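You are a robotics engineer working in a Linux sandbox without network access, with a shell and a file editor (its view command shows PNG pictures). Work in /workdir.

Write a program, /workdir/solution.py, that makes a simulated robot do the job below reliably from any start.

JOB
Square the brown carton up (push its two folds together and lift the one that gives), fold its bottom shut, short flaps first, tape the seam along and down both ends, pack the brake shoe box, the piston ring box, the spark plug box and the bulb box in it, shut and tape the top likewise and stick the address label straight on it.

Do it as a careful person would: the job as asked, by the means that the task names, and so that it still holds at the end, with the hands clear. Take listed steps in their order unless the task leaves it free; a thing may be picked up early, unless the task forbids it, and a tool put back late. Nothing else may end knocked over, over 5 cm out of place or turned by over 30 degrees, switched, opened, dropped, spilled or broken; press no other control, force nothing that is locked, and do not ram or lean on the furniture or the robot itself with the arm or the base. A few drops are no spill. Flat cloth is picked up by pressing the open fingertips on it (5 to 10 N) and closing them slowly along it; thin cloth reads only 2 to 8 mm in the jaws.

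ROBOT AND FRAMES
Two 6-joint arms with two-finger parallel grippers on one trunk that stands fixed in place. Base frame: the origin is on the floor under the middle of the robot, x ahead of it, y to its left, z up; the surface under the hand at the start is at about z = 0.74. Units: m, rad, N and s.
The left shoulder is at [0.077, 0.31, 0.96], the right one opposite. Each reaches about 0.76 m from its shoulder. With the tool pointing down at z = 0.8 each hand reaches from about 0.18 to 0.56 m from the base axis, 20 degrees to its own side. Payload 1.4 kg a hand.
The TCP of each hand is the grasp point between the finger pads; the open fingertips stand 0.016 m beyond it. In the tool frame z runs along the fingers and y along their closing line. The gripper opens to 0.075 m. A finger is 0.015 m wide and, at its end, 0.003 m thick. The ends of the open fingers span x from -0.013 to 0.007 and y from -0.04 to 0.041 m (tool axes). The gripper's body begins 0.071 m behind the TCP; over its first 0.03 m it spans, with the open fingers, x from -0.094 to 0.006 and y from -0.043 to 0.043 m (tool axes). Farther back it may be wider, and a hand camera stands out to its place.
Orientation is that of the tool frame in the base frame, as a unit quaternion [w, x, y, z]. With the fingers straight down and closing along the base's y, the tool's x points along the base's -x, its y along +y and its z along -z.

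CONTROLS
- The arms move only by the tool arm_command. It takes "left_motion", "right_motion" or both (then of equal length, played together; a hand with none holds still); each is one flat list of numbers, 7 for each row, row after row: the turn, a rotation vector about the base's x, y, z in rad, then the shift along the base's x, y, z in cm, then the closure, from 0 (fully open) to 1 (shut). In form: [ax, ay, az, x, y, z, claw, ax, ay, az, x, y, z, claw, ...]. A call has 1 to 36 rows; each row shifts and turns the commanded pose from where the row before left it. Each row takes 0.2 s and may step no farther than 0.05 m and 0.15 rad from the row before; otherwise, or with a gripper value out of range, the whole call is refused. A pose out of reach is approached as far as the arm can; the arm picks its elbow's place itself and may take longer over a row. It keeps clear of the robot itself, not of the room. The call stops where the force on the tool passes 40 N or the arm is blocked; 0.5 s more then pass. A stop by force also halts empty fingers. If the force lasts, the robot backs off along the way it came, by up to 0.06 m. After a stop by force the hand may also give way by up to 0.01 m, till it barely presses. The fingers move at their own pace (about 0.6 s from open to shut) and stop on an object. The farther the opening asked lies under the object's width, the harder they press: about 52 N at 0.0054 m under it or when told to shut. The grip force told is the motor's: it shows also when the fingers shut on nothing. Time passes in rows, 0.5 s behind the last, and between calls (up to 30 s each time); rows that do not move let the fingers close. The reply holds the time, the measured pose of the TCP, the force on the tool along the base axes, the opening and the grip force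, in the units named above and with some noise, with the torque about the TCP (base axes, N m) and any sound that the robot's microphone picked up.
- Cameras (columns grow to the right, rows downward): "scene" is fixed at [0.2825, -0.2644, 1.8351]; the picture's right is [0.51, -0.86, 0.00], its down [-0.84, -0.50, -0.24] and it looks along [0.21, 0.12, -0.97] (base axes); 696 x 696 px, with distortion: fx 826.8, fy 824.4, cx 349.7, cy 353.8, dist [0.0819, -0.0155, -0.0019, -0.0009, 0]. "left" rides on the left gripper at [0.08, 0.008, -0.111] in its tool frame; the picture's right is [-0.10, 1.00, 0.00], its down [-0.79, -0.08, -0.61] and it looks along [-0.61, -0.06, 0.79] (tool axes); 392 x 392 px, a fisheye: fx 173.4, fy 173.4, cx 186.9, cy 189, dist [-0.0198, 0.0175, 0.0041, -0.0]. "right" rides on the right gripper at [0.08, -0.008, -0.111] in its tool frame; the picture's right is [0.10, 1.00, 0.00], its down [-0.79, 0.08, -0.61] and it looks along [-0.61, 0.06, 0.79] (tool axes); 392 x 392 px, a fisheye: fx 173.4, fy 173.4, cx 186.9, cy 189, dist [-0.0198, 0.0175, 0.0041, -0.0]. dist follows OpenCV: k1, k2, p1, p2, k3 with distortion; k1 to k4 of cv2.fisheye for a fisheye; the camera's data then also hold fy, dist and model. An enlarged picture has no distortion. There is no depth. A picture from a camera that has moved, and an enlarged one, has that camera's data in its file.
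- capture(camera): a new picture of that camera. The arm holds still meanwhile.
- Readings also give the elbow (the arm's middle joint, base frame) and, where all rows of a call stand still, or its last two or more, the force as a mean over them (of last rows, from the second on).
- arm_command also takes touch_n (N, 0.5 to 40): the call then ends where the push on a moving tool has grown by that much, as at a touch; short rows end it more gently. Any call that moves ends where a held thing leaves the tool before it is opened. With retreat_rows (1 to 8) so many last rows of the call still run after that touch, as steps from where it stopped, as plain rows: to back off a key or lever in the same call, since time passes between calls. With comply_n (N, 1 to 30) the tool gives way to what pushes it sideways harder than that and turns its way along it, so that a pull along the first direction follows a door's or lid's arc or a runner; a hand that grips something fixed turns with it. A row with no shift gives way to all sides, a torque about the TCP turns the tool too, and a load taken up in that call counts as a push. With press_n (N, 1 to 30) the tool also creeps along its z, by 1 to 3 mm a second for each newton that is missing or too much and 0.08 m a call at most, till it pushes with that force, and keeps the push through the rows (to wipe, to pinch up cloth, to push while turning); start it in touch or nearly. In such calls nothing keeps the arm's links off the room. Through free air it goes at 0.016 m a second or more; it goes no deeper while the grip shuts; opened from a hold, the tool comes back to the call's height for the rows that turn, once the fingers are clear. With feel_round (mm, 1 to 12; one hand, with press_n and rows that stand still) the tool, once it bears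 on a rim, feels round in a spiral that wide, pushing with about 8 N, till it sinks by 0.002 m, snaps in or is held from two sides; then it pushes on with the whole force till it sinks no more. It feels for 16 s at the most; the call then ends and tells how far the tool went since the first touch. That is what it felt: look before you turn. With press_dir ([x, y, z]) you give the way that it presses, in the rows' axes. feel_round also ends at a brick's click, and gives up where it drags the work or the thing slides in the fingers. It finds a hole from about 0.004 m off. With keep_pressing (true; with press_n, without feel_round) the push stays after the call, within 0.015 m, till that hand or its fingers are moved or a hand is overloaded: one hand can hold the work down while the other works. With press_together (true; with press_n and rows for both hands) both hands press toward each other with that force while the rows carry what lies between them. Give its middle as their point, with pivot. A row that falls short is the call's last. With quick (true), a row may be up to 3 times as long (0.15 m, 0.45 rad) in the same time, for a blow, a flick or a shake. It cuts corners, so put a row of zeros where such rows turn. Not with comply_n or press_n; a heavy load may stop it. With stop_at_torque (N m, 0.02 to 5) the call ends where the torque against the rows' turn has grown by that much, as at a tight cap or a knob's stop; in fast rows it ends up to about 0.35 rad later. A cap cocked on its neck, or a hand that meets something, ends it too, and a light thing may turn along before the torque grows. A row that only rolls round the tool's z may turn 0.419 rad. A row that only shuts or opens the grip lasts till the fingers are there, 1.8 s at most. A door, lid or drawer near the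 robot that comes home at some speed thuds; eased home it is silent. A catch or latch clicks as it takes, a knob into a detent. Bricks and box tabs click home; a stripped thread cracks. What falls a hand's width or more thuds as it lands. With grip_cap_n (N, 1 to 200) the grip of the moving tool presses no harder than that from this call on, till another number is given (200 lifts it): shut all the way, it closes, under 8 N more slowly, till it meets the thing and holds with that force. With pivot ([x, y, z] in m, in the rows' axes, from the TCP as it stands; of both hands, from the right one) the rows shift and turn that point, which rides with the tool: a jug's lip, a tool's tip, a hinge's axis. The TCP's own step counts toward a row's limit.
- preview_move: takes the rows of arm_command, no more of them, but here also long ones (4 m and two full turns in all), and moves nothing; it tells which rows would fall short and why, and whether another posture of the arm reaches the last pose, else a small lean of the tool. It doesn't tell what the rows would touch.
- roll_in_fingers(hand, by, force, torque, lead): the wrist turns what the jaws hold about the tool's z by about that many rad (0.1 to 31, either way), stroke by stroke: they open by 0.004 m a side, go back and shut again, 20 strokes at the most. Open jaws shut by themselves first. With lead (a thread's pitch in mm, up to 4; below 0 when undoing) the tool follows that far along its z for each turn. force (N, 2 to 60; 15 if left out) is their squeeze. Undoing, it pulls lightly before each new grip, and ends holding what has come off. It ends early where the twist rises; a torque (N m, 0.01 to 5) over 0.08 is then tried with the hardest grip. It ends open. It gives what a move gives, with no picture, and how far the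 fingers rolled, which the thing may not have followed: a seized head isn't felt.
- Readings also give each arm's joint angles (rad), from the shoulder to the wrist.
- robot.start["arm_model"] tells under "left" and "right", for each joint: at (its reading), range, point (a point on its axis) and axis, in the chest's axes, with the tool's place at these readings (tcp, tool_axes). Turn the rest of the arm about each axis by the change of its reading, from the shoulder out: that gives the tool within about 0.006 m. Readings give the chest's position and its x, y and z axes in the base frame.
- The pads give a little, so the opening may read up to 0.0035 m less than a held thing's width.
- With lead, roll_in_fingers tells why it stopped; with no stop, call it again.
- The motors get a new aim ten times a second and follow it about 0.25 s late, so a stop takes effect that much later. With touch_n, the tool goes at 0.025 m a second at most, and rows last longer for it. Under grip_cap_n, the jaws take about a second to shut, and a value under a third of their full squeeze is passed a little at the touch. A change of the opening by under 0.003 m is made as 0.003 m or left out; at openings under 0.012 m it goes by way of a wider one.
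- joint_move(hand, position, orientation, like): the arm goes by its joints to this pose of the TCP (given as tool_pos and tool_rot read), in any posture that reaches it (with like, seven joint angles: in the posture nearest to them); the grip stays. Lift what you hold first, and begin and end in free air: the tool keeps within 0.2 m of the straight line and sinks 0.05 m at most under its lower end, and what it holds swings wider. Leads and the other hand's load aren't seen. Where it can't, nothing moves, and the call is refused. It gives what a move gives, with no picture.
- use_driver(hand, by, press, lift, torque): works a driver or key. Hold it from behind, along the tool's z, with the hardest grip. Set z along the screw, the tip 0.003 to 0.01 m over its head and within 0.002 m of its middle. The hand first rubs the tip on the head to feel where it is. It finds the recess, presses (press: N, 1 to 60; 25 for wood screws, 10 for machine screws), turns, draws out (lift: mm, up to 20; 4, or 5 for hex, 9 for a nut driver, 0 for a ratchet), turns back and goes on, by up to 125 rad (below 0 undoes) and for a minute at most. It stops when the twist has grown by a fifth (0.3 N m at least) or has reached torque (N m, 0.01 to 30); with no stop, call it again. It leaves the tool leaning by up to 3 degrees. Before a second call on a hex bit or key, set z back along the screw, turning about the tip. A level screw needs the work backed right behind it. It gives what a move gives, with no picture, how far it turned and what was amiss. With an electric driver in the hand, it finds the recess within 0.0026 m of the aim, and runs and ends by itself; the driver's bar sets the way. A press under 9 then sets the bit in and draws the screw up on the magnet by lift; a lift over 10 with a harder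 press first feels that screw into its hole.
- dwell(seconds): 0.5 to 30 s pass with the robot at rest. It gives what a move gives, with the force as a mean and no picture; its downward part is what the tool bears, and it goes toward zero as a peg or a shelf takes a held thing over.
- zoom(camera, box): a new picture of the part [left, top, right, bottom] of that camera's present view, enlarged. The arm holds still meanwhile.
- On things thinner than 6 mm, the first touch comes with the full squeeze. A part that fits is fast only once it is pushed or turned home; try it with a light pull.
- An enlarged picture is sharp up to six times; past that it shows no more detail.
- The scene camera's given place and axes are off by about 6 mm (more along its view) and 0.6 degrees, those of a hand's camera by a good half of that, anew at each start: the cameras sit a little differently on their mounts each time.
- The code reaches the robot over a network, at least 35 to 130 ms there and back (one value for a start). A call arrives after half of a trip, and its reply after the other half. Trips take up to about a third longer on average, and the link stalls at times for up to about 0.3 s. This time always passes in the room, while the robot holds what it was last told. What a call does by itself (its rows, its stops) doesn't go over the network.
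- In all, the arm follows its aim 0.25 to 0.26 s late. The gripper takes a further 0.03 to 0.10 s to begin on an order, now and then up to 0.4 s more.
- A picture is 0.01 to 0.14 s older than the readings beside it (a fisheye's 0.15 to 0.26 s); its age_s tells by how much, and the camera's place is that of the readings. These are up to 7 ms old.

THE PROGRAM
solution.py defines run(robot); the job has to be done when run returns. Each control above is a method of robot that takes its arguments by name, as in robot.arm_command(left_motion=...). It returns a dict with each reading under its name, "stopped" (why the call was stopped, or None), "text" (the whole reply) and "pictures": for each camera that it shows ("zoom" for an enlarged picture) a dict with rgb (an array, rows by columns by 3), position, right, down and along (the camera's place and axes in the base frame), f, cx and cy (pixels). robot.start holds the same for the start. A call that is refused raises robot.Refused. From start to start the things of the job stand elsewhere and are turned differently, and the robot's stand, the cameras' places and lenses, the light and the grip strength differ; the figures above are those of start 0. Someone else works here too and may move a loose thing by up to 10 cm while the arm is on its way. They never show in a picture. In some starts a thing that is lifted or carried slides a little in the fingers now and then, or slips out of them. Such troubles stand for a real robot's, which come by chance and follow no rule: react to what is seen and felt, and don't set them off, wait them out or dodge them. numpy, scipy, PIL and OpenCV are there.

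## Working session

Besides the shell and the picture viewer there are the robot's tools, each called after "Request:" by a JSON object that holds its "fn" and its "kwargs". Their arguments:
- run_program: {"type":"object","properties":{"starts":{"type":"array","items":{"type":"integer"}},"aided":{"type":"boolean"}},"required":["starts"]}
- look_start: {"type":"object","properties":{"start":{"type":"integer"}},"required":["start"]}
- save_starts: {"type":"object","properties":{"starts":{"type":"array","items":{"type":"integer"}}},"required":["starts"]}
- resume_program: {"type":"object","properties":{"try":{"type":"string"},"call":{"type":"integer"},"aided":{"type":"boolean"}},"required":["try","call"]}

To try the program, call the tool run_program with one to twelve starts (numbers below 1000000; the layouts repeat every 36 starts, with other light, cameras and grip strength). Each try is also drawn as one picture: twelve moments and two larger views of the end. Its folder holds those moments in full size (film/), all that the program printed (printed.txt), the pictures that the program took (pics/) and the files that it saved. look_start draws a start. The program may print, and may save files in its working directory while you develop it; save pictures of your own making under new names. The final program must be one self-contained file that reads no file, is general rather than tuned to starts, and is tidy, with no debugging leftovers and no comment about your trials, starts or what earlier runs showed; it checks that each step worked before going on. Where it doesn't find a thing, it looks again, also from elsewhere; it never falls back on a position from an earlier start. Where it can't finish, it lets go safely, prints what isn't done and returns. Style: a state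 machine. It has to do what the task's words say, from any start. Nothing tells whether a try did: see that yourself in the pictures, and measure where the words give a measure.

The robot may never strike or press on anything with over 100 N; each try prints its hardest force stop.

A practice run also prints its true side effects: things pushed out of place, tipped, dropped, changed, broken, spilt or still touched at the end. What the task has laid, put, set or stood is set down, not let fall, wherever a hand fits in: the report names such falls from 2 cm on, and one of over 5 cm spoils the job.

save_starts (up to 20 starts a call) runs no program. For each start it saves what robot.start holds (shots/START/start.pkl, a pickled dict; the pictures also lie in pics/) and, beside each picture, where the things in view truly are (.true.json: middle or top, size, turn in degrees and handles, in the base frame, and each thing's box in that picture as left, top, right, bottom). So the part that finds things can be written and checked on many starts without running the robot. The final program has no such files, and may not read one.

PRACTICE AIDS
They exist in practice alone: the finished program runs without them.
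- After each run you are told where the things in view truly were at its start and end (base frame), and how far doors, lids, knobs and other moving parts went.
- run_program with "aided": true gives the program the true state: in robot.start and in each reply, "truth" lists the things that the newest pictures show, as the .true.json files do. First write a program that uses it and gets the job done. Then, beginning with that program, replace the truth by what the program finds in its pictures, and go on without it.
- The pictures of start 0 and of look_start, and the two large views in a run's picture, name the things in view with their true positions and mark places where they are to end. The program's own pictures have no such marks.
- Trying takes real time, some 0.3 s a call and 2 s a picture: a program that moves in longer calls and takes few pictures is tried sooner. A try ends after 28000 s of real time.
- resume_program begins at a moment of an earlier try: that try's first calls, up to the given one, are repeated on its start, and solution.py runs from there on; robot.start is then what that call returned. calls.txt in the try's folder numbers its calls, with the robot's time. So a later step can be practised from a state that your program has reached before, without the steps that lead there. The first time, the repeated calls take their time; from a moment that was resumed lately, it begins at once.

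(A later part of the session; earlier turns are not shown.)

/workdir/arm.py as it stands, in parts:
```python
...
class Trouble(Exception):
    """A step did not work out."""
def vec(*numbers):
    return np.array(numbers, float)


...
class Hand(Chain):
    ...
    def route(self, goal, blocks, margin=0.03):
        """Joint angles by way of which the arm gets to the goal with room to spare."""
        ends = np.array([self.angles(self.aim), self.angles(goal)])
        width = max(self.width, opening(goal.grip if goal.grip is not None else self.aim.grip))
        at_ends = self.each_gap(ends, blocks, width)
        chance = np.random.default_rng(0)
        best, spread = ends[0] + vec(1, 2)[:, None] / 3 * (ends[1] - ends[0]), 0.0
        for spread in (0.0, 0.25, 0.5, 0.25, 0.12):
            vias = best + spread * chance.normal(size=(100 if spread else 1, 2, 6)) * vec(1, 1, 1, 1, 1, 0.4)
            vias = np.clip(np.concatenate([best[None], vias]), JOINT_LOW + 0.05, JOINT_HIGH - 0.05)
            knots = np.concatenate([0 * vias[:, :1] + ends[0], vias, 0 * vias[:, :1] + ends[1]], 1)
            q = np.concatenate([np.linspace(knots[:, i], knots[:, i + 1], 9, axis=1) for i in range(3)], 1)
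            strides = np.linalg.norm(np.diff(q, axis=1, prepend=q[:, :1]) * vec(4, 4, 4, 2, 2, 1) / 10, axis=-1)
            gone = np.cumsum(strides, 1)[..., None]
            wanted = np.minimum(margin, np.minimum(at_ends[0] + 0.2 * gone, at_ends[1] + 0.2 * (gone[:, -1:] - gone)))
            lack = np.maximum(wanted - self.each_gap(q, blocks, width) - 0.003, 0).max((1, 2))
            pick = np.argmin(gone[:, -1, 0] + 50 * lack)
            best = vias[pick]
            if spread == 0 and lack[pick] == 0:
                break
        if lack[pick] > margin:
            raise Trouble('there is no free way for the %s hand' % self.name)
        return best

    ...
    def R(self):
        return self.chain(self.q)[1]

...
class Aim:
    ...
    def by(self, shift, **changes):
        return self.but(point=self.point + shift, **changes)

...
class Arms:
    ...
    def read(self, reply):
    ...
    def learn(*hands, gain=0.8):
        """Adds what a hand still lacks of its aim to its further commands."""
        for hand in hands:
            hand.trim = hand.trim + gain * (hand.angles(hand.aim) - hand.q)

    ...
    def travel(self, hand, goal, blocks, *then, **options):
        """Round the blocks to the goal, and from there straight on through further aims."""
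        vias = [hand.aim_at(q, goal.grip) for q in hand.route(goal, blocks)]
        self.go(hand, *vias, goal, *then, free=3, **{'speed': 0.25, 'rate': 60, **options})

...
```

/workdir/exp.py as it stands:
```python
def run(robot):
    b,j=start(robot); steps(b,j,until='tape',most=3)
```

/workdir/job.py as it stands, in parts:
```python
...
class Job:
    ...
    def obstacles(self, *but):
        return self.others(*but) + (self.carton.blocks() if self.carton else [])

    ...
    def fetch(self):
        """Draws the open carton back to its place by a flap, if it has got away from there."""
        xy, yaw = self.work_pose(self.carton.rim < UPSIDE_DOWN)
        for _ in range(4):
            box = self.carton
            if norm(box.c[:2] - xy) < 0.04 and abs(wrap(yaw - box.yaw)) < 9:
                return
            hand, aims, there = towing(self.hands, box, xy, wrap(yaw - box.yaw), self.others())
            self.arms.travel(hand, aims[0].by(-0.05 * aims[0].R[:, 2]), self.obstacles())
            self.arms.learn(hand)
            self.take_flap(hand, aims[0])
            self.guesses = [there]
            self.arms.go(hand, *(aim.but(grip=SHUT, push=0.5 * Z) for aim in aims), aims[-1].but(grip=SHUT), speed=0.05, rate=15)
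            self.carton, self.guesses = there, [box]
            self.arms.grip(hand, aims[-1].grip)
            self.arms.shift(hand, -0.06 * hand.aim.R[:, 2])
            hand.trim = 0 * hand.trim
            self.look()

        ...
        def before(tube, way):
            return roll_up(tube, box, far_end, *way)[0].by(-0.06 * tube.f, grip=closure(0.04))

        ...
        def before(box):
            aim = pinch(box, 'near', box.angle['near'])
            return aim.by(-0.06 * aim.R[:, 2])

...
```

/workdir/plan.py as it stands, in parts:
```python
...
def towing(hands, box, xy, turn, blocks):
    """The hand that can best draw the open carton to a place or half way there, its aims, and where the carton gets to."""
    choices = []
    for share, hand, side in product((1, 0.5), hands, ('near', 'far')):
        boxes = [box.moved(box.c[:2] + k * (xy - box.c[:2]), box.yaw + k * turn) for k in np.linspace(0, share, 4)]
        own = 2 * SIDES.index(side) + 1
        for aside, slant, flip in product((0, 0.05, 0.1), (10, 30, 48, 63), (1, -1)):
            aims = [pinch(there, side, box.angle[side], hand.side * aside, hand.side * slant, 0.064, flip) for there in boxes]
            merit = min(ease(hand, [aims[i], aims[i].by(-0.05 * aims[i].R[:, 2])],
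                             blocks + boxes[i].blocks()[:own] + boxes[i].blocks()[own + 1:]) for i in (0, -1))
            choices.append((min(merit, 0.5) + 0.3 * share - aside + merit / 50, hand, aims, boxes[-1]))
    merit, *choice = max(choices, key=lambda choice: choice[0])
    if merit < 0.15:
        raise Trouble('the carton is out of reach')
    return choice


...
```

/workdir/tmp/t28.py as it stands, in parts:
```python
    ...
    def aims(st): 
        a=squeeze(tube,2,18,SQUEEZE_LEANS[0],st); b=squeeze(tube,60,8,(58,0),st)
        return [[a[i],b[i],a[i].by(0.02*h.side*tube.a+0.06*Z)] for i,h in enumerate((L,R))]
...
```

```bash
cd /workdir && cat dev.py; cat tmp/t39.py; cat tmp/dry.py; cat tr.sh
```

```text
from job import *
import pickle,glob,os,sys,io,cv2
np.set_printoptions(precision=3,suppress=True,linewidth=170)
def print(*a):
    with open('out.txt','a') as f: f.write(' '.join(str(x).replace('array','').replace('np.float64','') for x in a)+'\n')
import time; T0=time.time()
def mm(v): return np.round(np.asarray(v)*1000).astype(int)
def project(pic,P):
    d=np.atleast_2d(P)-pic['position']; x=d@pic['right'];y=d@pic['down'];z=d@pic['along']
    m=pic.get('model'); fy=pic.get('fy',pic['f'])
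    if m=='fisheye':
        r=np.hypot(x,y)+1e-12; t=np.arctan2(r,z); k=pic['dist']; td=t*(1+k[0]*t**2+k[1]*t**4+k[2]*t**6+k[3]*t**8); a,b=x/r*td,y/r*td
    else:
        a,b=x/z,y/z
        if m=='radial':
            k1,k2,p1,p2,k3=pic['dist']; r2=a*a+b*b; g=1+k1*r2+k2*r2*r2+k3*r2**3
            a,b=a*g+2*p1*a*b+p2*(r2+2*a*a),b*g+p1*(r2+2*b*b)+2*p2*a*b
    return np.column_stack([pic['cx']+pic['f']*a,pic['cy']+fy*b])
def _make(name):
    c=globals()[name]; return c.__new__(c)
class Pk(pickle.Pickler):
    def persistent_id(s,o):
        if type(o).__name__ in ('Aim','Block','Box','Tube','Grasp'): return (type(o).__name__,vars(o))
class Un(pickle.Unpickler):
    def persistent_load(s,p): o=_make(p[0]); o.__dict__.update(p[1]); return o
def records(f):
    with open(f,'rb') as fh:
        while fh.peek(1): yield Un(fh).load()
class Dev(Arms):
    def __init__(s,robot):
        s.errs=[]; s.T={}; s.n=0; s.cam=robot.start.get('pictures',{}).get('scene'); s.seen=[]; s.quiet=True; s.job=None; s.saved=None; s.eye_saved=None; s.watch=None
        super().__init__(robot); s.n=0
        if s.clock>0:
            best=[]
            for f in sorted(glob.glob('/workdir/runs/*/log2.pkl'),key=lambda f:int(f[14:-9].split('_')[0]))[::-1][:40]:
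                for e in records(f):
                    if abs(e['t']-s.clock)<31: best.append((np.abs(np.array(e['q'])-[h.q for h in s.hands]).max()+0.01*abs(e['t']-s.clock),-len(best),f,e))
            d,_,f,e=min(best); print('resumed',f[14:-9],e['n'],e['job']['state'],'dt %.2f d %.3f'%(e['t']-s.clock,d))
            s.T={**e['T'],**s.T}; s.saved=e['job']; s.source=f; s.n=e['n']; s.cam=e['cam']; s.eye_saved=e.get('eye')
            for h,d in zip(s.hands,e.get('flaws',())): h.offsets,h.base,h.stance=d
            for h,d in zip(s.hands,e['h']): h.sent,h.sense,h.trim,h.load,h.aim,h.carried=d
    def read(s,r):
        s.n+=1
        if 'clock' in r: s.clock=r['clock']
        if 'left_force' in r: s.last=r
        if r.get('stopped'): print('  #%d'%s.n,r['stopped'][:60],s.F(s.left).round(),s.F(s.right).round())
        for p in r.get('pictures',{}).values(): s.picture=p
        for t in r.get('truth',[]): s.T[t['name'].replace('brown carton ','')]=t
        s.seen=[t['name'].replace('brown carton ','') for t in r.get('truth',[])]
        extra=[l for l in r.get('text','').split('\n') if 'sound' in l or 'heard' in l or 'thud' in l or 'out of reach' in l]
        extra=[l for l in extra if 'rip' not in l]
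        if extra: print('  #%d'%s.n,*extra)
        return super().read(r)
    def log(s):
        with open('log2.pkl','ab') as f:
            Pk(f).dump(dict(t=s.clock,n=s.n,F=[s.F(h) for h in s.hands],w=[h.width for h in s.hands],T=s.T,seen=s.seen,job={k:(v[0].name,*v[1:]) if k=='held' and v else v for k,v in vars(s.job).items() if k not in ('arms','eye','left','right','hands','view')},flaws=[(h.offsets,h.base,h.stance) for h in s.hands],q=[h.q for h in s.hands],cam=s.cam and {k:v for k,v in s.cam.items() if k!='rgb'},
                eye=s.job.eye.memory(),h=[(h.sent,h.sense,h.trim,h.load,h.aim,h.carried) for h in s.hands]))
    def play(s,commands,**o):
        for h,c in commands.items():
            q=np.array([x[0] for x in c]); ov=np.maximum(JOINT_LOW-q,q-JOINT_HIGH).max(0)
            if ov.max()>0.03: print('  #%d !limit'%(s.n+1),h.name,np.round(np.degrees(np.maximum(ov,0))))
        try: super().play(commands,**o)
        finally:
            s.log()
            if not s.quiet: s.show(*commands)
    def F(s,h): return np.array(s.last[h.name+'_force'])
    def show(s,*hs):
        print('#%d'%s.n,*['%s%s e%s F%s%s'%(h.name[0],mm(h.point(h.aim.at)),mm(h.point(h.aim.at)-h.aim.point),np.round(s.F(h)).astype(int),' w%.1f'%(h.width*1000) if 0.0005<h.width<0.074 else '') for h in hs],s.watch(s) if s.watch else '')
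    def snap(s,cam='scene'):
        p=s.read(s.robot.capture(camera=cam))['pictures'][cam]
        if cam=='scene': s.cam=p
        s.log(); return p
    def wait(s,t): s.read(s.robot.dwell(seconds=t)); s.log()
    def look(s,P,half=0.2,cam='scene'):
        if cam=='scene':
            if s.cam is None: s.snap()
            c=s.cam
        else:
            h=getattr(s,cam); R=h.R; sg=h.side
            c=dict(position=h.point(vec(.08,.008*sg,-.111)),right=R@[-.1*sg,1,0],down=R@[-.79,-.08*sg,-.61],along=R@[-.61,-.06*sg,.79],f=173.4,cx=190,cy=190,model='fisheye',dist=[0,0,0,0])
        u,v=project(c,P)[0]; W=696 if cam=='scene' else 392
        a=min(W/2,half*c['f']/norm(np.array(P)-c['position'])); u=np.clip(u,a,W-a); v=np.clip(v,a,W-a)
        r=s.read(s.robot.zoom(camera=cam,box=[int(u-a),int(v-a),int(u+a),int(v+a)]))['pictures']['zoom']; s.log(); return r
def cpose(b):
    """middle of the front wall, carton axes (u,t,n), opening angle"""
    th=[b.T[n]['now'] if n!='back wall' else 180-b.T[n]['now'] for n in ('left wall','right wall','back wall') if n in b.seen] or [b.T['left wall']['now']]
    t=th[0]; e=vec(cos(t),0,sin(t)); m=vec(-sin(t),0,cos(t)); A=vec(-.12,0,.00175); B=A+.24*X
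    M={'brown carton':('centre',0*X),'left wall':('centre',A+.085*e+.00175*m),'right wall':('centre',B+.085*e-.00175*m),'back wall':('centre',A+.17*e+.12*X+.00175*Z)}
    for s,nm in ((-1,'bottom'),(1,'top')):
        M['front %s flap'%nm]=('pivot',s*.0507*Y); M['back %s flap'%nm]=('pivot',M['back wall'][1]+s*.0507*Y)
        for k in ('left','right'): M['%s %s flap'%(k,nm)]=('pivot',M[k+' wall'][1]+s*.0468*Y)
    ns=[n for n in M if n in b.seen]
    if len(ns)<3: ns=[n for n in M if n in b.T]
    P=np.array([M[n][1] for n in ns]); Q=np.array([b.T[n][M[n][0]] for n in ns])
    R=Rotation.align_vectors(Q-Q.mean(0),P-P.mean(0))[0].as_matrix()
    return Q.mean(0)-R@P.mean(0),R,t
def cmid(b):
    O,R,t=cpose(b); return O+R@vec(.085*cos(t),0,.00175+.085*sin(t)),R
def cs(b):
    O,R,t=cpose(b); return ' '.join(['C',str(mm(cmid(b)[0])),'y%.0f p%.0f'%(bearing(R[:,0])+90,np.degrees(np.arccos(np.clip(-R[2,1],-1,1))))+(' r%.0f'%np.degrees(np.arcsin(R[2,0])) if abs(R[2,0])>0.03 else '')+(' th%.0f'%t if abs(t-89)>3 else ''),' '.join('%s=%d%s'%(''.join(w[0] for w in n.split()[:2]),t['now'],'' if n in b.seen else '?') for n,t in sorted(b.T.items()) if 'flap' in n and abs(t['now'])>2.5 and not (b.job.strokes>0 and 'bottom' in n and t['now']>87))])
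def true_carton(b,guess=None):
    O,R,t=cpose(b); c=cmid(b)[0]
    if abs(R[2,1])<0.7:
        f=R[:,1]*np.sign(R[0,1]); return Tube(O if R[2,2]>0 and t<80 or t>100 else c-(0.085*cos(t)*R[:,0]*np.sign(R[2,2])),bearing(f),t if t>2.5 else 0,b.job.strokes>0)
    up='bottom' if R[2,1]<0 else 'top'; n=R[:,2]; want=heading(guess.yaw if guess else 0); sg=np.sign(n@want)
    yaw=bearing(n*sg); yaw=yaw if guess is None else guess.yaw+wrap(yaw-guess.yaw)
    B=Box(c,yaw,UPSIDE_DOWN if up=='bottom' else UPRIGHT)
    lr=('left','right') if R[:,0]@B.a<0 else ('right','left'); nf=('front','back') if sg>0 else ('back','front')
    for k,nm in zip(SIDES,lr+nf): B.angle[k]=b.T['%s %s flap'%(nm,up)]['now']
    return B
def true_block(t): return Block(t['centre'],t['size'],rot(Z,t['yaw']))
def true_label(b):
    t=b.T['address label']; return Block(t['centre'],LABEL,rot(Z,t['yaw']+90))
class DevEye(Eye):
    def __init__(s,b):
        if b.saved: b.robot.start['pictures']={'scene':b.cam or next(records(b.source.replace('log2','looks')))['pic']}
        super().__init__(b); b.cam={k:v for k,v in b.robot.start['pictures']['scene'].items() if k!='rgb'}
    def memory(s): return dict(mounts=s.mounts,edges=s.edges)
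    def keep(s,what,view,**k):
        b=s.arms
        with open('looks.pkl','ab') as f: Pk(f).dump(dict(what=what,n=b.n,pic=view.pic,hand=view.taken[1] and view.taken[1].name,state=b.job.state,T=b.T,seen=b.seen,mounts=s.mounts,edges=s.edges,
            flaws=[(h.offsets,h.base,h.stance) for h in b.hands],q=[h.q for h in b.hands],w=[h.width for h in b.hands],carried=[h.carried for h in b.hands],**k))
    def label_near(s,view,label):
        r=super().label_near(view,label); t=s.arms.T.get('address label')
        print(' #%d label'%s.arms.n,r and mm(r.centre),r and t and 'e%s %.0f'%(mm(r.centre-t['centre']),wrap(place_of(r)[2]-t['yaw']-90,180))); return r
    def view(s,hand=None,around=None):
        v=super().view(hand,around); v.pic=dict(s.arms.picture); v.pic['rgb']=cv2.imencode('.png',v.pic['rgb'])[1]; s.keep('view',v); s.arms.log(); return v
    def calibrate(s,views,things):
        super().calibrate(views,things); x,res=s.report; s.off=np.r_[np.mean([p[:2]-s.arms.T[k]['centre'][:2] for k,p in zip(things,x[42:].reshape(-1,3)) if k in s.arms.T] or [(0,0)],0),0]
        print('  cal',list(things)[-2:],len(things),'n%d worst %.1f'%(len(res),max(np.median(abs(r)) for r in res)),'off',mm(s.off[:2]),'edges',mm(s.edges))
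    def carton(s,view,*g):
        c=super().carton(view,*g); b=s.arms
        with open('fits.pkl','ab') as f: Pk(f).dump(dict(n=b.n,guesses=g,found=c))
        t=''
        if c and 'left wall' in b.T:
            r=true_carton(b,c); t='e%s %.0f %s'%(mm(c.c-r.c)[:2],c.yaw-r.yaw,cs(b))
        print(' #%d'%b.n,c and '%s%s y%.0f %s'%(type(c).__name__[0],mm(c.c[:2]),c.yaw,'%.0f'%c.angle if isinstance(c,Tube) else '/'.join('%.0f'%a for a in c.angle.values())),'q%.1f %.1f'%s.quality,t); return c
    def gun(s,view):
        g=super().gun(view); t=s.arms.T.get('red tape gun')
        if view.taken[1] or g and roll_of(g): print(' #%d gun'%s.arms.n,g and roll_of(g),g and mm(g.centre[:2]),g and t and 'e%s %.0f'%(mm(g.centre-t['centre'])[:2],wrap(place_of(g)[2]-t['yaw'])))
        return g
class DevJob(Job):
    def __getattribute__(s,name):
        if name!='state' and name==object.__getattribute__(s,'__dict__').get('state'):
            b=s.arms; print('==',name,'#%d'%b.n,'t%.0f'%b.clock,'r%.0f'%((time.time()-T0)/60)); b.quiet=name not in s.loud; b.watch=cs if 'left wall' in b.T else None; b.log()
            if name==s.until and s.strokes>=s.after or s.setbacks>s.most: raise StopIteration
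        return object.__getattribute__(s,name)
def start(robot,eye=None):
    b=Dev(robot); j=b.job=DevJob(b,DevEye(b))
    if b.saved:
        vars(j).update(b.saved)
        if j.__dict__.get('held'): j.held=(getattr(b,j.held[0]),*j.held[1:])
    if b.eye_saved: vars(j.eye).update(b.eye_saved)
    return b,j
def steps(b,j,until=None,loud=(),after=0,most=9):
    import traceback
    j.until,j.loud,j.after,j.most=until,loud,after,most
    try: j.run(); b.log(); print('== end #%d t%.0f'%(b.n,b.clock))
    except StopIteration: pass
    except Exception: print('#%d'%b.n,traceback.format_exc()[-700:])
def gun_true(b):
    g=b.T['red tape gun']; G=b.right.R@TAPE_GRIP.T
    a=unit(G@[-.093,-.018,0]); t=unit(np.array(g['handles'][0])-g['centre']); G=turned(np.cross(a,t))@G
    return np.array(g['centre']),G
def gs(b):
    B=true_carton(b,b.job.carton); c,G=gun_true(b); p=c+G@ROLLER-B.c-CARD*Z
    return 'roller %s lean %.0f side %.0f %.0f'%(mm([p@B.a,p@B.f,p[2]]),48-np.degrees(np.arctan2(-G[2,0],-G[:,0]@B.a)),np.degrees(np.arcsin(G[2,2])),np.degrees(np.arcsin(G[:,2]@B.a)))+('' if 'red tape gun' in b.seen else '(old)')
def first_state(): pass
import sys; sys.path.insert(0,'/workdir/tmp')
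from off import *
ls={l['n']:l for l in logs(115,6)}
def hands(l):
    H=Hand('left'),Hand('right'); H[0].other,H[1].other=H[::-1]
    for i,h in enumerate(H): h.offsets,h.base,h.stance=l['flaws'][i]; h.q=l['q'][i]; h.aim=l['h'][i][4]; h.width=l['w'][i]; h.carried=l['h'][i][5]
    return H
for n0,n in ((232,233),(244,245),(256,257)):
    h=hands(ls[n0])[0]; goal=ls[n]['h'][0][4]; J=ls[n]['job']; blocks=list(J['things'].values())+J['carton'].blocks()
    t=time.time(); v=h.route(goal,blocks); t=time.time()-t
    K=np.vstack([h.angles(h.aim),v,h.angles(goal)]); q=np.concatenate([np.linspace(K[i],K[i+1],40) for i in range(3)]); g=h.gaps(q,J['carton'].blocks(),0.04)
    k=g.argmin(); print(n,'%.2fs'%t,'min',mm(g.min()),k,mm(h.chain(q[k])[0]),mm(g[60::4]))
"""dry run of clear on start pictures"""
import sys; sys.path.insert(0,'/workdir/tmp')
from off import *
import traceback
for n in map(int,sys.argv[1:]):
    e=eye_for(n); A=e.arms; T=truth(n); notes=[]; t0=time.time()
    if n in SF: true_mount(e,n)
    def play(commands,**o):
        for h,c in commands.items(): h.q=h.angles(h.aim); h.width=opening(h.aim.grip)
    A.play=play; A.wait=lambda t:None
    j=Job(A,e); view=e.view(); f=e.overview(view); k=T.get('brown carton'); j.carton=f.pop('carton',None) or k and Tube(k['centre'],k['yaw']+90,2)
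    for name in ITEMS:
        if name in T: f[name]=true_block(T[name])
    if 'address label' in T: t=T['address label']; f['label']=Block(t['centre'],LABEL,rot(Z,t['yaw']+90))
    miss=[x for x in [*ITEMS,'label'] if x not in f]
    if miss or not j.carton: print(n,'missing',miss); 
    if 'label' not in f or not j.carton: continue
    j.things={**f,'feeder':feeder(f['label'])}
    for m in miss: j.things[m]=lying((0.1,0.7),0,ITEMS[m])
    j.locate=lambda *a:None; e.view=lambda *a,**k:None; e.item_again=lambda v,name,item:item; j.check_held=lambda *a:None
    old=j.pick; pg=j.packing_grasps
    j.packing_grasps=lambda name,item: [(1,None)] if name in miss else pg(name,item)
    def pick(hand,name,choose):
        at=j.things[name].centre; g=old(hand,name,choose); q=hand.angles(g.pick)
        notes.append('%s %s%s m%.0f'%(hand.name[0],name.split()[0],mm(at[:2])//10,np.degrees(np.minimum(q-JOINT_LOW,JOINT_HIGH-q).min()))); return g
    j.pick=pick
    try: j.clear()
    except Trouble as x: notes.append('TROUBLE %s %s'%(x,[mm(j.things[k].centre[:2]) for k in ITEMS if k in str(x)]))
    print(n,mm(e.edges)//10,'%.0fs'%(time.time()-t0),'; '.join(notes).replace('[ ','[').replace('  ',' '),flush=True)
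#!/bin/bash
# setbacks of each start of a run, with the call before
for d in runs/$1_start*; do echo "-- ${d#*start} $(grep '^==' $d/out.txt | tail -1 | cut -c4-)"; awk -v W=${2:-60} '/^ *#[0-9]+/{n=$1} /^==/{n=$3} /^[a-z_]+: |Error|Not done: the label/{m=substr($0,1,W); if(m==p){c++} else {if(p)printf "%s%s; ",p,(c?" x"c+1:""); printf "%s ",n; p=m;c=0}} END{if(p)printf "%s%s\n",p,(c?" x"c+1:"")}' $d/out.txt | sed 's/the //g'; done
```

```bash
cd /workdir && python3 - <<'E'
import re
s=open('arm.py').read()
s=s.replace("""            q = np.concatenate([np.linspace(knots[:, i], knots[:, i + 1], 9, axis=1) for i in range(3)], 1)
""","""            q = np.concatenate([knots[:, i, None] + share[:, None] * np.diff(knots, axis=1)[:, i, None]
                                for i, share in enumerate((fine, np.linspace(0, 1, 10), 1 - fine[::-1]))], 1)
""")
s=s.replace("""        chance = np.random.default_rng(0)
        best, spread""","""        chance, fine = np.random.default_rng(0), np.linspace(0, 1, 13) ** 1.7
        best, spread""")
s=s.replace("best, spread = ends[0] + vec(1, 2)[:, None] / 3 * (ends[1] - ends[0]), 0.0","best = ends[0] + vec(1, 2)[:, None] / 3 * (ends[1] - ends[0])")
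open('arm.py','w').write(s)
s=open('job.py').read()
s=s.replace("""            self.arms.travel(hand, aims[0].by(-0.05 * aims[0].R[:, 2]), self.obstacles())
            self.arms.learn(hand)
""","""            before = aims[0].by(-0.05 * aims[0].R[:, 2])
            self.arms.travel(hand, before.by(0.04 * Z), self.obstacles(), before)
            self.arms.learn(hand)
""")
open('job.py','w').write(s)
s=open('plan.py').read()
s=s.replace("""            choices.append((min(merit, 0.5) + 0.3 * share - aside + merit / 50, hand, aims, boxes[-1]))
    merit, *choice = max(choices, key=lambda choice: choice[0])
    if merit < 0.15:
        raise Trouble('the carton is out of reach')
    return choice
""","""            if merit > 0:
                choices.append((min(merit, 0.5) + 0.3 * share - aside + merit / 50, hand, aims, boxes[-1]))
    if not choices:
        raise Trouble('the carton is out of reach')
    return max(choices, key=lambda choice: choice[0])[1:]
""")
open('plan.py','w').write(s)
E
python3 tmp/t39.py; timeout 500 python3 tmp/dry.py 1 3 4 5 7 8 10 12 13 2>&1 | cut -c1-220
```

```text
233 1.79s min 19 119 [ 277 -122 1025] [59 50 45 49 56 61 56 51 46 41 36 31 26 22 20]
245 1.83s min 18 118 [ 245 -147 1029] [145 136 133 135 120 104 104 103 101  98  91  76  55  36  21]
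257 1.57s min 19 118 [ 295  -40 1029] [206 219 234 227 214 204 181 155 131 108  88  74  62  39  22]
1 [26 35] 22s l brake[38 4] m41; l piston[53 2] m31; r spark[72 -1] m9; l spark[34 7] m48
3 [20 30] 20s l bulb[26 5] m54; l spark[35 4] m43; l brake[47 16] m29; r piston[60 -17] m29; l piston[31 5] m49
4 [25 30] 14s l brake[37 7] m43; l spark[33 -5] m36; r bulb[64 -13] m28; l bulb[34 7] m48
5 [20 40] 15s l brake[34 9] m51; l spark[44 5] m46; l bulb[55 1] m41
7 [36 45] 10s l spark[56 12] m29; l piston[65 10] m27
8 [20 45] 14s l brake[28 14] m50; l bulb[41 6] m18; l spark[58 1] m31
10 [20 35] 18s l brake[27 11] m51; l bulb[38 -4] m42; r spark[55 -5] m37; l spark[33 7] m63
12 [30 45] 15s l brake[38 7] m44; l bulb[52 8] m39; l spark[65 7] m24
13 [20 40] 26s l brake[27 4] m52; l spark[39 -1] m21; l piston[50 10] m16; r bulb[61 -2] m29; l bulb[33 7] m62
```

```bash
cd /workdir && cat eye.py
```

```text
from vis import *

# --------------------------------------------------------------------------
# Finding the things
# --------------------------------------------------------------------------
COLOURS = {**dict(zip(ITEMS, ('red', 'blue', 'yellow', 'green'))), 'label': 'white', 'carton': 'card'}
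FLAW_SPREAD = np.r_[np.radians((0.8, 0.8, 0.8, 3, 2, 3)), [0.015] * 3, np.radians([0.3] * 3)]
MOUNT_SPREAD = np.r_[[0.006] * 3, np.radians([0.6] * 3)]
FINGER_HULL = np.array([(-0.015, -0.002, 0.019), (0.009, -0.002, 0.019), (0.009, 0.005, 0.019), (-0.015, 0.005, 0.019),
                        (0.009, -0.002, -0.071), (0.009, 0.03, -0.06), (-0.09, -0.002, -0.065), (-0.09, 0.03, -0.065)])
PALM_HULL = np.array(list(product((-0.09, 0.014), (-0.055, 0.055), (-0.062, -0.09, -0.12, -0.2))))
CAMERA_HULL = np.array(list(product((0.0, 0.105), (-0.03, 0.03), (-0.08, -0.15))))
CIRCLE = np.array([heading(angle) for angle in range(0, 360, 20)])
SPOKES = np.array([unit(way) for way in product((-1, 0, 1), repeat=3) if any(way)])


def placed(thing, x):
    """A thing as it lies on the table, with another x, y and yaw."""
    if isinstance(thing, Block):
        return Block(vec(x[0], x[1], thing.centre[2]), thing.size, rot(Z, x[2]))
    return thing.moved(x[:2], x[2])


def place_of(thing):
    return vec(*thing.centre[:2], bearing(thing.R[:, 0])) if isinstance(thing, Block) else vec(*thing.c[:2], thing.yaw)


def blocks_of(thing):
    return [thing] if isinstance(thing, Block) else thing.blocks()


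def feeder(label):
    return lying(label.centre + 0.026 * label.R[:, 0], bearing(label.R[:, 0]), FEEDER)


def red_parts(gun):
    """The gun's handle, and the hub of its roll."""
    return [Block(gun.centre + gun.R @ (-0.0935, HANDLE[1], 0), (0.12, HANDLE_SECTION[0], 0.028), gun.R)] + reel(gun, HUB_RADIUS, HUB[2])


def sketch(view, gun):
    """A picture that holds 1 where the gun's handle would show, 2 for its tape, 3 for its hub and 4 for its plate."""
    eye, image = (view.lens.position - gun.centre) @ gun.R, np.zeros(view.shape, np.uint8)
    handle, face = (1, (corners(red_parts(gun)[0]) - gun.centre) @ gun.R), HUB * (1, 1, np.sign(eye[2]))
    parts = [(2, np.vstack([centre + radius * CIRCLE + side * HUB[2] * Z for side in (1, -1)]))
             for centre, radius in ((HUB * (1, 1, 0), ROLL_RADIUS), (ROLLER, ROLLER_RADIUS))] + [(3, face + HUB_RADIUS * CIRCLE)]
    for value, points in ([handle] + parts if eye[0] > 0 else parts + [handle]) + [(4, PLATE)] * int(eye[2] < 0):
        view.paint(image, gun.centre + points @ gun.R.T, value)
    return image * (1 - view.hidden)


class Eye:
    """Finds things by their colours and outlines, with cameras whose true places it works out first."""

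    def __init__(self, arms):
        self.arms = arms
        self.mounts = dict.fromkeys(('scene', 'left', 'right'), np.zeros(6))    # shift and turn, in the lens's axes
        self.scene = Lens(arms.robot.start['pictures']['scene'])
        self.edges = None             # the table's near and left edge

    # ---- pictures --------------------------------------------------------
    @staticmethod
    def true_lens(told, mount, hand=None, chain=None, q=None):
        lens = told.moved(turned(told.R @ mount[3:]), told.position, told.R @ mount[:3])
        if hand:
            (p, R), (true_p, true_R) = hand.told.chain(q)[:2], chain.chain(q)[:2]
            lens = lens.moved(true_R @ R.T, p, true_p - p)
        return lens

    def view(self, hand=None, around=None):
        """A picture by a hand's camera or by the scene camera, this one enlarged around a point if given."""
        camera = hand.name if hand else 'scene'
        if hand:
            self.arms.wait(0.8)
        if around is None:
            picture = self.arms.read(self.arms.robot.capture(camera=camera))['pictures'][camera]
        else:
            half = min(340, 0.3 * self.scene.scale(around))
            middle = np.clip(self.scene.project(around), half, 695 - half)
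            box = [int(edge) for edge in (*(middle - half), *(middle + half))]
            picture = self.arms.read(self.arms.robot.zoom(camera=camera, box=box))['pictures']['zoom']
        told = Lens(picture)
        view = View(picture['rgb'], self.true_lens(told, self.mounts[camera], hand, hand, hand and hand.q))
        view.taken = told, hand, hand and hand.q
        for arm in self.arms.hands:
            self.blot(view, arm, arm is hand)
        return view

    @staticmethod
    def blot(view, hand, own):
        """Marks where an arm hides the room."""
        p, R, joints, _ = hand.chain(hand.q)
        hulls = [(FINGER_HULL + hand.width / 2 * Y) * (1, side, 1) for side in (1, -1)] + [PALM_HULL]
        hulls += [ball[:3] + ball[3] * SPOKES for ball in hand.carried] + [CAMERA_HULL] * (not own)
        hulls = [p + hull @ R.T for hull in hulls]
        if not own:
            links = np.vstack([joints[1:5], p + R @ (-0.044, 0, -0.166)])
            hulls += [np.vstack([a + 0.058 * SPOKES, b + 0.058 * SPOKES]) for a, b in zip(links, links[1:])]
        for hull in hulls:
            if own or ((hull - view.lens.position) @ view.lens.R[:, 2]).min() > 0:
                view.paint(view.hidden, hull)

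    def hiding(self, hand, aim):
        """The share of the working area that an arm would hide from the scene camera."""
        points = np.array(list(product(np.arange(0.22, 0.72, 0.04), np.arange(-0.42, 0.36, 0.04), (TABLE, 0.95))))
        p, _, joints, _ = hand.chain(hand.angles(aim))
        links = np.vstack([joints[1:5], p])
        rays = points - self.scene.position
        arm = np.linspace(links[:-1], links[1:], 5).reshape(-1, 1, 3) - self.scene.position
        return np.mean(np.linalg.norm(np.cross(arm, rays), axis=-1).min(0) < 0.07 * np.linalg.norm(rays, axis=1))

    @staticmethod
    def fit(view, model, colour, start, spread):
        """Brings a model's outline on to the one in the picture; it has to be near it already."""
        reach = np.clip(0.008 * view.lens.scale(model(start)[0].centre), 4, 9)
        x, (outline,) = adjust(lambda x: [(view, view.lens, model(x), colour, ())], start, spread,
                               (reach, 0.6 * reach, 3, 2.5))
        return x, outline

    # ---- the cameras' true places ------------------------------------------
    @staticmethod
    def sightings(view, lens, things, before):
        return [(view, lens, blocks_of(thing), COLOURS[name], before[name]) for name, thing in things.items()]

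    def align(self, view, things, before):
        """The outlines of known things in a picture of a hand that may be some degrees off."""
        _, hand, q = view.taken
        pivot, marks = hand.chain(q)[0], []
        for name, thing in things.items():
            inside = [block.centre + (k * CORNERS * block.size) @ block.R.T for block in blocks_of(thing)
                      for k in ((0.9, 0.6) if name == 'carton' else (0.5,))]
            marks.append((cv2.GaussianBlur(view.evidence(COLOURS[name]), (0, 0), 2), np.vstack(inside)))

        def lens(x):
            return view.lens.moved(turned(x[3:]), pivot, x[:3])

        def worth(x):
            return sum(sample(image, lens(x).project(points)).mean() for image, points in marks) - 12 * x @ x

        start = max((np.r_[ZERO, turn] for turn in product(np.radians(np.arange(-9, 10, 2.25)), repeat=3)), key=worth)
        return adjust(lambda x: self.sightings(view, lens(x), things, before), start, np.repeat((0.02, 0.1), 3), (10, 7, 4, 2.5))[1]

    def calibrate(self, views, things):
        """Fits the flaws of the arms, the mounts of the cameras and the things' places to all the pictures at once."""
        def in_front(view):
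            solids = [things[name] for name in ITEMS if name in things] + [feeder(things[name]) for name in things if name == 'label']
            return {name: [solid for solid in solids if name == 'carton' or name != 'label'
                           and norm(solid.centre - view.lens.position) < norm(thing.centre - view.lens.position)]
                    for name, thing in things.items()}

        used, outlines = [], []
        for view in views:
            before = in_front(view)
            found = (self.align(view, things, before) if view.taken[1]
                     else [Outline(*sighting, 3) for sighting in self.sightings(view, view.lens, things, before)])
            if sum(outline.met > 0.5 and len(outline.offsets) > 6 for outline in found) >= 2:
                used, outlines = used + [(view, before)], outlines + found
        if min(sum(view.taken[1] is hand for view, _ in used) for hand in self.arms.hands) < 5:
            raise Trouble('the hands see too little to find their true places')

        def split(x):
            return dict(zip(self.mounts, x[:18].reshape(3, 6))), dict(zip(self.arms.hands, x[18:42].reshape(2, 12)))

        def scene(x):
            (mounts, flaws), sightings = split(x), []
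            chains = {hand: Chain(hand.side, flaws[hand]) for hand in flaws}
            moved = {name: placed(things[name], place) for name, place in zip(things, x[42:].reshape(-1, 3))}
            for view, before in used:
                told, hand, q = view.taken
                lens = self.true_lens(told, mounts[hand.name if hand else 'scene'], hand, chains.get(hand), q)
                sightings += self.sightings(view, lens, moved, before)
            return sightings

        start = np.r_[np.zeros(42), np.ravel([place_of(thing) for thing in things.values()])]
        spread = np.r_[MOUNT_SPREAD, np.tile(0.55 * MOUNT_SPREAD, 2), np.tile(FLAW_SPREAD, 2), np.tile((0.05, 0.05, 10), len(things))]
        x, _ = adjust(scene, start, spread, (40, 8, 2), outlines)
        self.mounts, flaws = split(x)
        for hand in flaws:
            hand.amend(flaws[hand])
        self.report = x, [np.concatenate([o.errors(*s[1:3]) for o, s in zip(outlines, scene(x)) if s[0] is view]) for view, _ in used]

    # ---- things ----------------------------------------------------------
    def table(self, view):
        cells = np.uint8(view.map(view.mask('table'), TABLE, (0.17, -0.6), (1.0, 0.7)) > 0.5)
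        cells = cv2.morphologyEx(cells, cv2.MORPH_OPEN, np.ones((7, 7), np.uint8))
        near = np.argmax(cells.sum(1) > 40)
        columns = cells[near:near + 150].sum(0)
        left = len(columns) - np.argmax(columns[::-1] > 0.4 * np.percentile(columns[400:475], 80))
        self.edges = max(0.2, 0.17 + CELL * near), -0.6 + CELL * left

    def region(self, right):
        return vec(self.edges[0] - 0.05, right), vec(0.9, self.edges[1] + 0.03)

    def find(self, view, name, shapes, region):
        """The best fit of any of the shapes on any large patch of the thing's colour, or None."""
        colour, found = COLOURS[name], []
        for shape in shapes:
            patches = view.patches(colour, shape.centre[2] + shape.size[2] / 4, *region)
            for patch in [patch for patch in patches if 0.3 < patch.size[:2].prod() / shape.size[:2].prod() < 4][:2]:
                for turn in (0, 90):
                    x, worth = view.match(lambda x: [placed(shape, x)], colour, place_of(patch) + turn * Z, (0.004, 0.004, 8), 3)
                    block = placed(shape, x)
                    around = view.share([Block(block.centre, block.size + (0.08, 0.08, 0), block.R)], colour)
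                    if view.share([block], colour) > max(0.55, 1.7 * around) and x[1] < self.edges[1]:
                        found.append((worth * (1 if shape is shapes[0] else 0.88), shape, x))
        if not found:
            return None
        _, shape, x = max(found, key=lambda entry: entry[0])
        x, outline = self.fit(view, lambda x: [placed(shape, x)], colour, x, vec(0.02, 0.02, 20))
        return placed(shape, x) if outline.met > 0.55 else None

    def item(self, view, name, carton):
        """An item that lies on any of its faces, on the table or on the flat carton."""
        def lying_at(under):
            shapes = [lying(ZERO, 0, ITEMS[name][order], under) for order in ([0, 1, 2], [0, 2, 1], [1, 2, 0])]
            return self.find(view, name, shapes, self.region(-0.42))

        item = lying_at(TABLE)
        if item and isinstance(carton, Tube) and min(block.distance(item.centre) for block in carton.blocks()) < item.size[2] / 2:
            return lying_at(TABLE + 2 * CARD)
        return item

    def item_again(self, view, name, item):
        """An item near where it was, with its axes named as they were."""
        found = self.find(view, name, [item], (item.centre[:2] - 0.17, item.centre[:2] + 0.17))
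        if not found:
            return item if view.share([item], COLOURS[name]) > 0.6 else None
        turn = wrap(place_of(found)[2] - place_of(item)[2], 90 if item.size[0] - item.size[1] < 0.004 else 180)
        return item.moved(found.centre, rot(Z, turn))

    @staticmethod
    def inside(view, name, box):
        """Whether an item shows in the open carton."""
        hollow = Block(box.c - WALL / 2 * Z, (SHORT, LONG, WALL), box.R)
        return view.share([hollow], COLOURS[name]) > 0.01

    def label(self, view):
        """The label on its feeder, with x away from the robot."""
        label = self.find(view, 'label', [lying(ZERO, 0, LABEL, TABLE + FEEDER[2])], self.region(-0.2))
        return label and placed(label, vec(*label.centre[:2], wrap(place_of(label)[2], 180)))

    def label_near(self, view, label):
        """The label about where it is thought to be, in the hand or on the lid, or None."""
        def model(x):
            return [label.moved(label.centre + (*x[:2], 0), rot(Z, x[2]))]

        x, _ = view.match(model, 'white', ZERO, (0.008, 0.008, 8))
        x, outline = self.fit(view, model, 'white', x, vec(0.01, 0.01, 10))
        return model(x)[0] if outline.met > 0.4 and view.share(model(x), 'white') > 0.5 else None

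    def leaflet(self, view, label):
        """A block round the leaflet, which stands across the back of the table."""
        for rim in view.rims('white', TABLE, (self.edges[0] + 0.3, -0.8), (self.edges[0] + 0.62, 0.3))[:1]:
            if label:
                rim = rim[~hides(Block(label.centre, LABEL + 0.03, label.R), view.lens.position, np.insert(rim, 2, TABLE, 1))]
            if len(rim) > 300:
                hull = cv2.convexHull(rim)[:, 0]
                hull = np.insert(hull[hull[:, 0] < hull[:, 0].min() + 0.13], 2, 0.87, 1)
                ends = min(zip(hull, np.roll(hull, 1, 0)), key=lambda ends: 3 * (ends[0] + ends[1])[0] - abs(ends[0] - ends[1])[1])
                R = rot(Z, wrap(bearing(ends[0] - ends[1]) + 90, 180))
                foot = (hull - ends[0]) @ R
                low, high = np.sort(foot[foot[:, 0] < 0.03, 1])[[0, -1]]
                return Block(ends[0] + R @ (0.1, (low + high) / 2, 0), (0.2, high - low, 0.27), R)
        return None

    def carton_anywhere(self, view, *states):
        """The carton in one of these states, wherever it has got to."""
        for patch in view.patches('card', TABLE + 0.05, (self.edges[0] - 0.12, -0.62), (self.edges[0] + 0.44, 0.3))[:1]:
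            return self.carton(view, *(state.moved(patch.centre, state.yaw + turn) for state in states for turn in (0, 40, -40)))
        return None

    def overview(self, view):
        """Whatever shows of the things as they lie at first."""
        self.table(view)
        carton = self.carton_anywhere(view, Tube(ZERO, 0, 2))
        things = {name: self.item(view, name, carton) for name in ITEMS}
        label = self.label(view)
        things.update(label=label, carton=carton, leaflet=self.leaflet(view, label))
        return {name: thing for name, thing in things.items() if thing}

    def gun(self, view):
        """The gun on either side or either edge, or None."""
        def total(images, pose, x):
            parts = sketch(view, gun_at(x, x[2], pose))
            masks = [np.uint8(parts == value) for value in (1, 2, 3)]
            return np.array([(cv2.mean(image, mask)[0], cv2.countNonZero(mask)) for image, mask in zip(images, masks)]).T

        colours, region, found = ('red', 'tape', 'red'), ((self.edges[0] - 0.1, -0.9), (0.8, -0.1)), []
        evidence = [view.evidence(colour) for colour in colours]
        seeds = [patch.centre for colour in colours[:2] for patch in view.patches(colour, TABLE + 0.045, *region)[:2]]
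        for pose in GUN_POSES if seeds else ():
            def worth(x):
                return np.dot(*total(evidence, pose, x))

            parts = HUB + 0.025 * Y * (pose[0] == 180), HANDLE - 0.04 * X
            start = max((vec(*(seed - gun_at(ZERO, yaw, pose).R @ part)[:2], yaw)
                         for seed, part, yaw in product(seeds, parts, range(0, 360, 15))), key=worth)
            x, merit = climb(worth, start, (0.016, 0.016, 12), 5)
            shares, areas = total([view.mask(colour) for colour in colours], pose, x)
            if areas[:2].min() > 20 and min(shares[0], np.average(shares[1:], weights=areas[1:])) > 0.6:
                found.append((merit, pose, x))
        if not found:
            return None
        _, pose, x = max(found, key=lambda entry: entry[0])
        if pose is GUN_POSES[0]:
            x, _ = self.fit(view, lambda x: red_parts(gun_at(x, x[2], pose)), 'red', x, vec(0.02, 0.02, 20))
        return gun_at(x, x[2], pose)

    def carton(self, view, *guesses):
        """The carton in whichever of the guessed states fits best, or None."""
        def state(guess, x):
            return placed(guess, x).bent(x[3]) if len(x) > 3 else placed(guess, x)

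        found = []
        for guess in guesses:
            free = isinstance(guess, Tube) and not guess.shut and guess.angle > 5
            for trial in [guess] + [guess.bent(angle) for angle in (2, 15, 30, 45, 60, 72, 110) if free]:
                x, worth = view.match(lambda x: placed(trial, x).blocks(), 'card', place_of(trial), (0.016, 0.016, 6))
                doubt = 0.01 * (trial is not guess) + 0.6 * min(norm(x[:2] - trial.c[:2]), 0.06)
                found.append((worth * (1 - doubt), placed(trial, x), x, free and trial.angle > 5))
        _, guess, x, free = max(found, key=lambda entry: entry[0])
        if isinstance(guess, Box):
            guess = self.flaps(view, guess)
        x = np.r_[x, guess.angle] if free else x
        x, outline = self.fit(view, lambda x: state(guess, x).blocks(), 'card', x, vec(0.01, 0.01, 5, 2)[:len(x)])
        carton = state(guess, x)
        self.quality = outline.met, view.share(carton.blocks(), 'card')
        if outline.met < 0.2 or view.share(carton.blocks(), 'card') < 0.55:
            return None
        return self.flaps(view, carton) if isinstance(carton, Box) else carton

    @staticmethod
    def flaps(view, box):
        """The carton with its upper flaps at the angles where their free edges show."""
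        light = cv2.GaussianBlur(np.log(view.rgb.sum(2)), (0, 0), 0.8)
        found = box.moved(box.c, box.yaw)
        for index, side in enumerate(SIDES):
            if box.angle[side] >= 90:
                continue
            across = np.cross(Z, box.out(side)) * (SHORT if index < 2 else LONG)
            angles = np.arange(-30, 100, 1.5)
            points = np.array([box.on(side, angle, FLAP, -CARD / 2) for angle in angles])[:, None]
            points = points + np.linspace(-0.42, 0.42, 25)[:, None] * across
            pixels = view.lens.project(points)
            step = unit((pixels[0, -1] - pixels[0, 0])[::-1] * (1, -1)) * 0.0025 * view.lens.scale(box.c)
            seen = sample(view.hidden, pixels, 0, 1) == 0
            for block in [block for i, block in enumerate(box.blocks()) if i != 2 * index + 1]:
                seen &= ~hides(block, view.lens.position, points + 0.004 * Z)
            contrast = np.minimum(abs(sample(light, pixels + step) - sample(light, pixels - step)), 0.4)
            worth = (contrast * seen).sum(1) / (seen.sum(1) + 4)
            found.angle[side] = angles[np.argmax((worth + 0.02) * (1 + 2 * np.exp(-((angles - box.angle[side]) / 20) ** 2)))]
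        return found

    @staticmethod
    def taped(view, box):
        """The shares of the seam's right half and of its left half that tape covers."""
        seam = box.c + CARD * Z + np.linspace(0, 0.112, 20)[:, None] * np.array([[-box.a], [box.a]])
        near, far, *bare = (sample(view.strength * view.mask('card'), view.lens.project(seam + aside * box.f))
                            for aside in (-0.006, 0.006, -0.065, 0.065))
        return (np.minimum(near, far) > max(0.52, 1.9 * np.median(bare))).mean(1)
```

```bash
cd /workdir && cp exp_full.py exp.py && ./b.sh && python3 und.py && cp arm.py plan.py vis.py eye.py job.py bak/
```

```text
undefined set()
```

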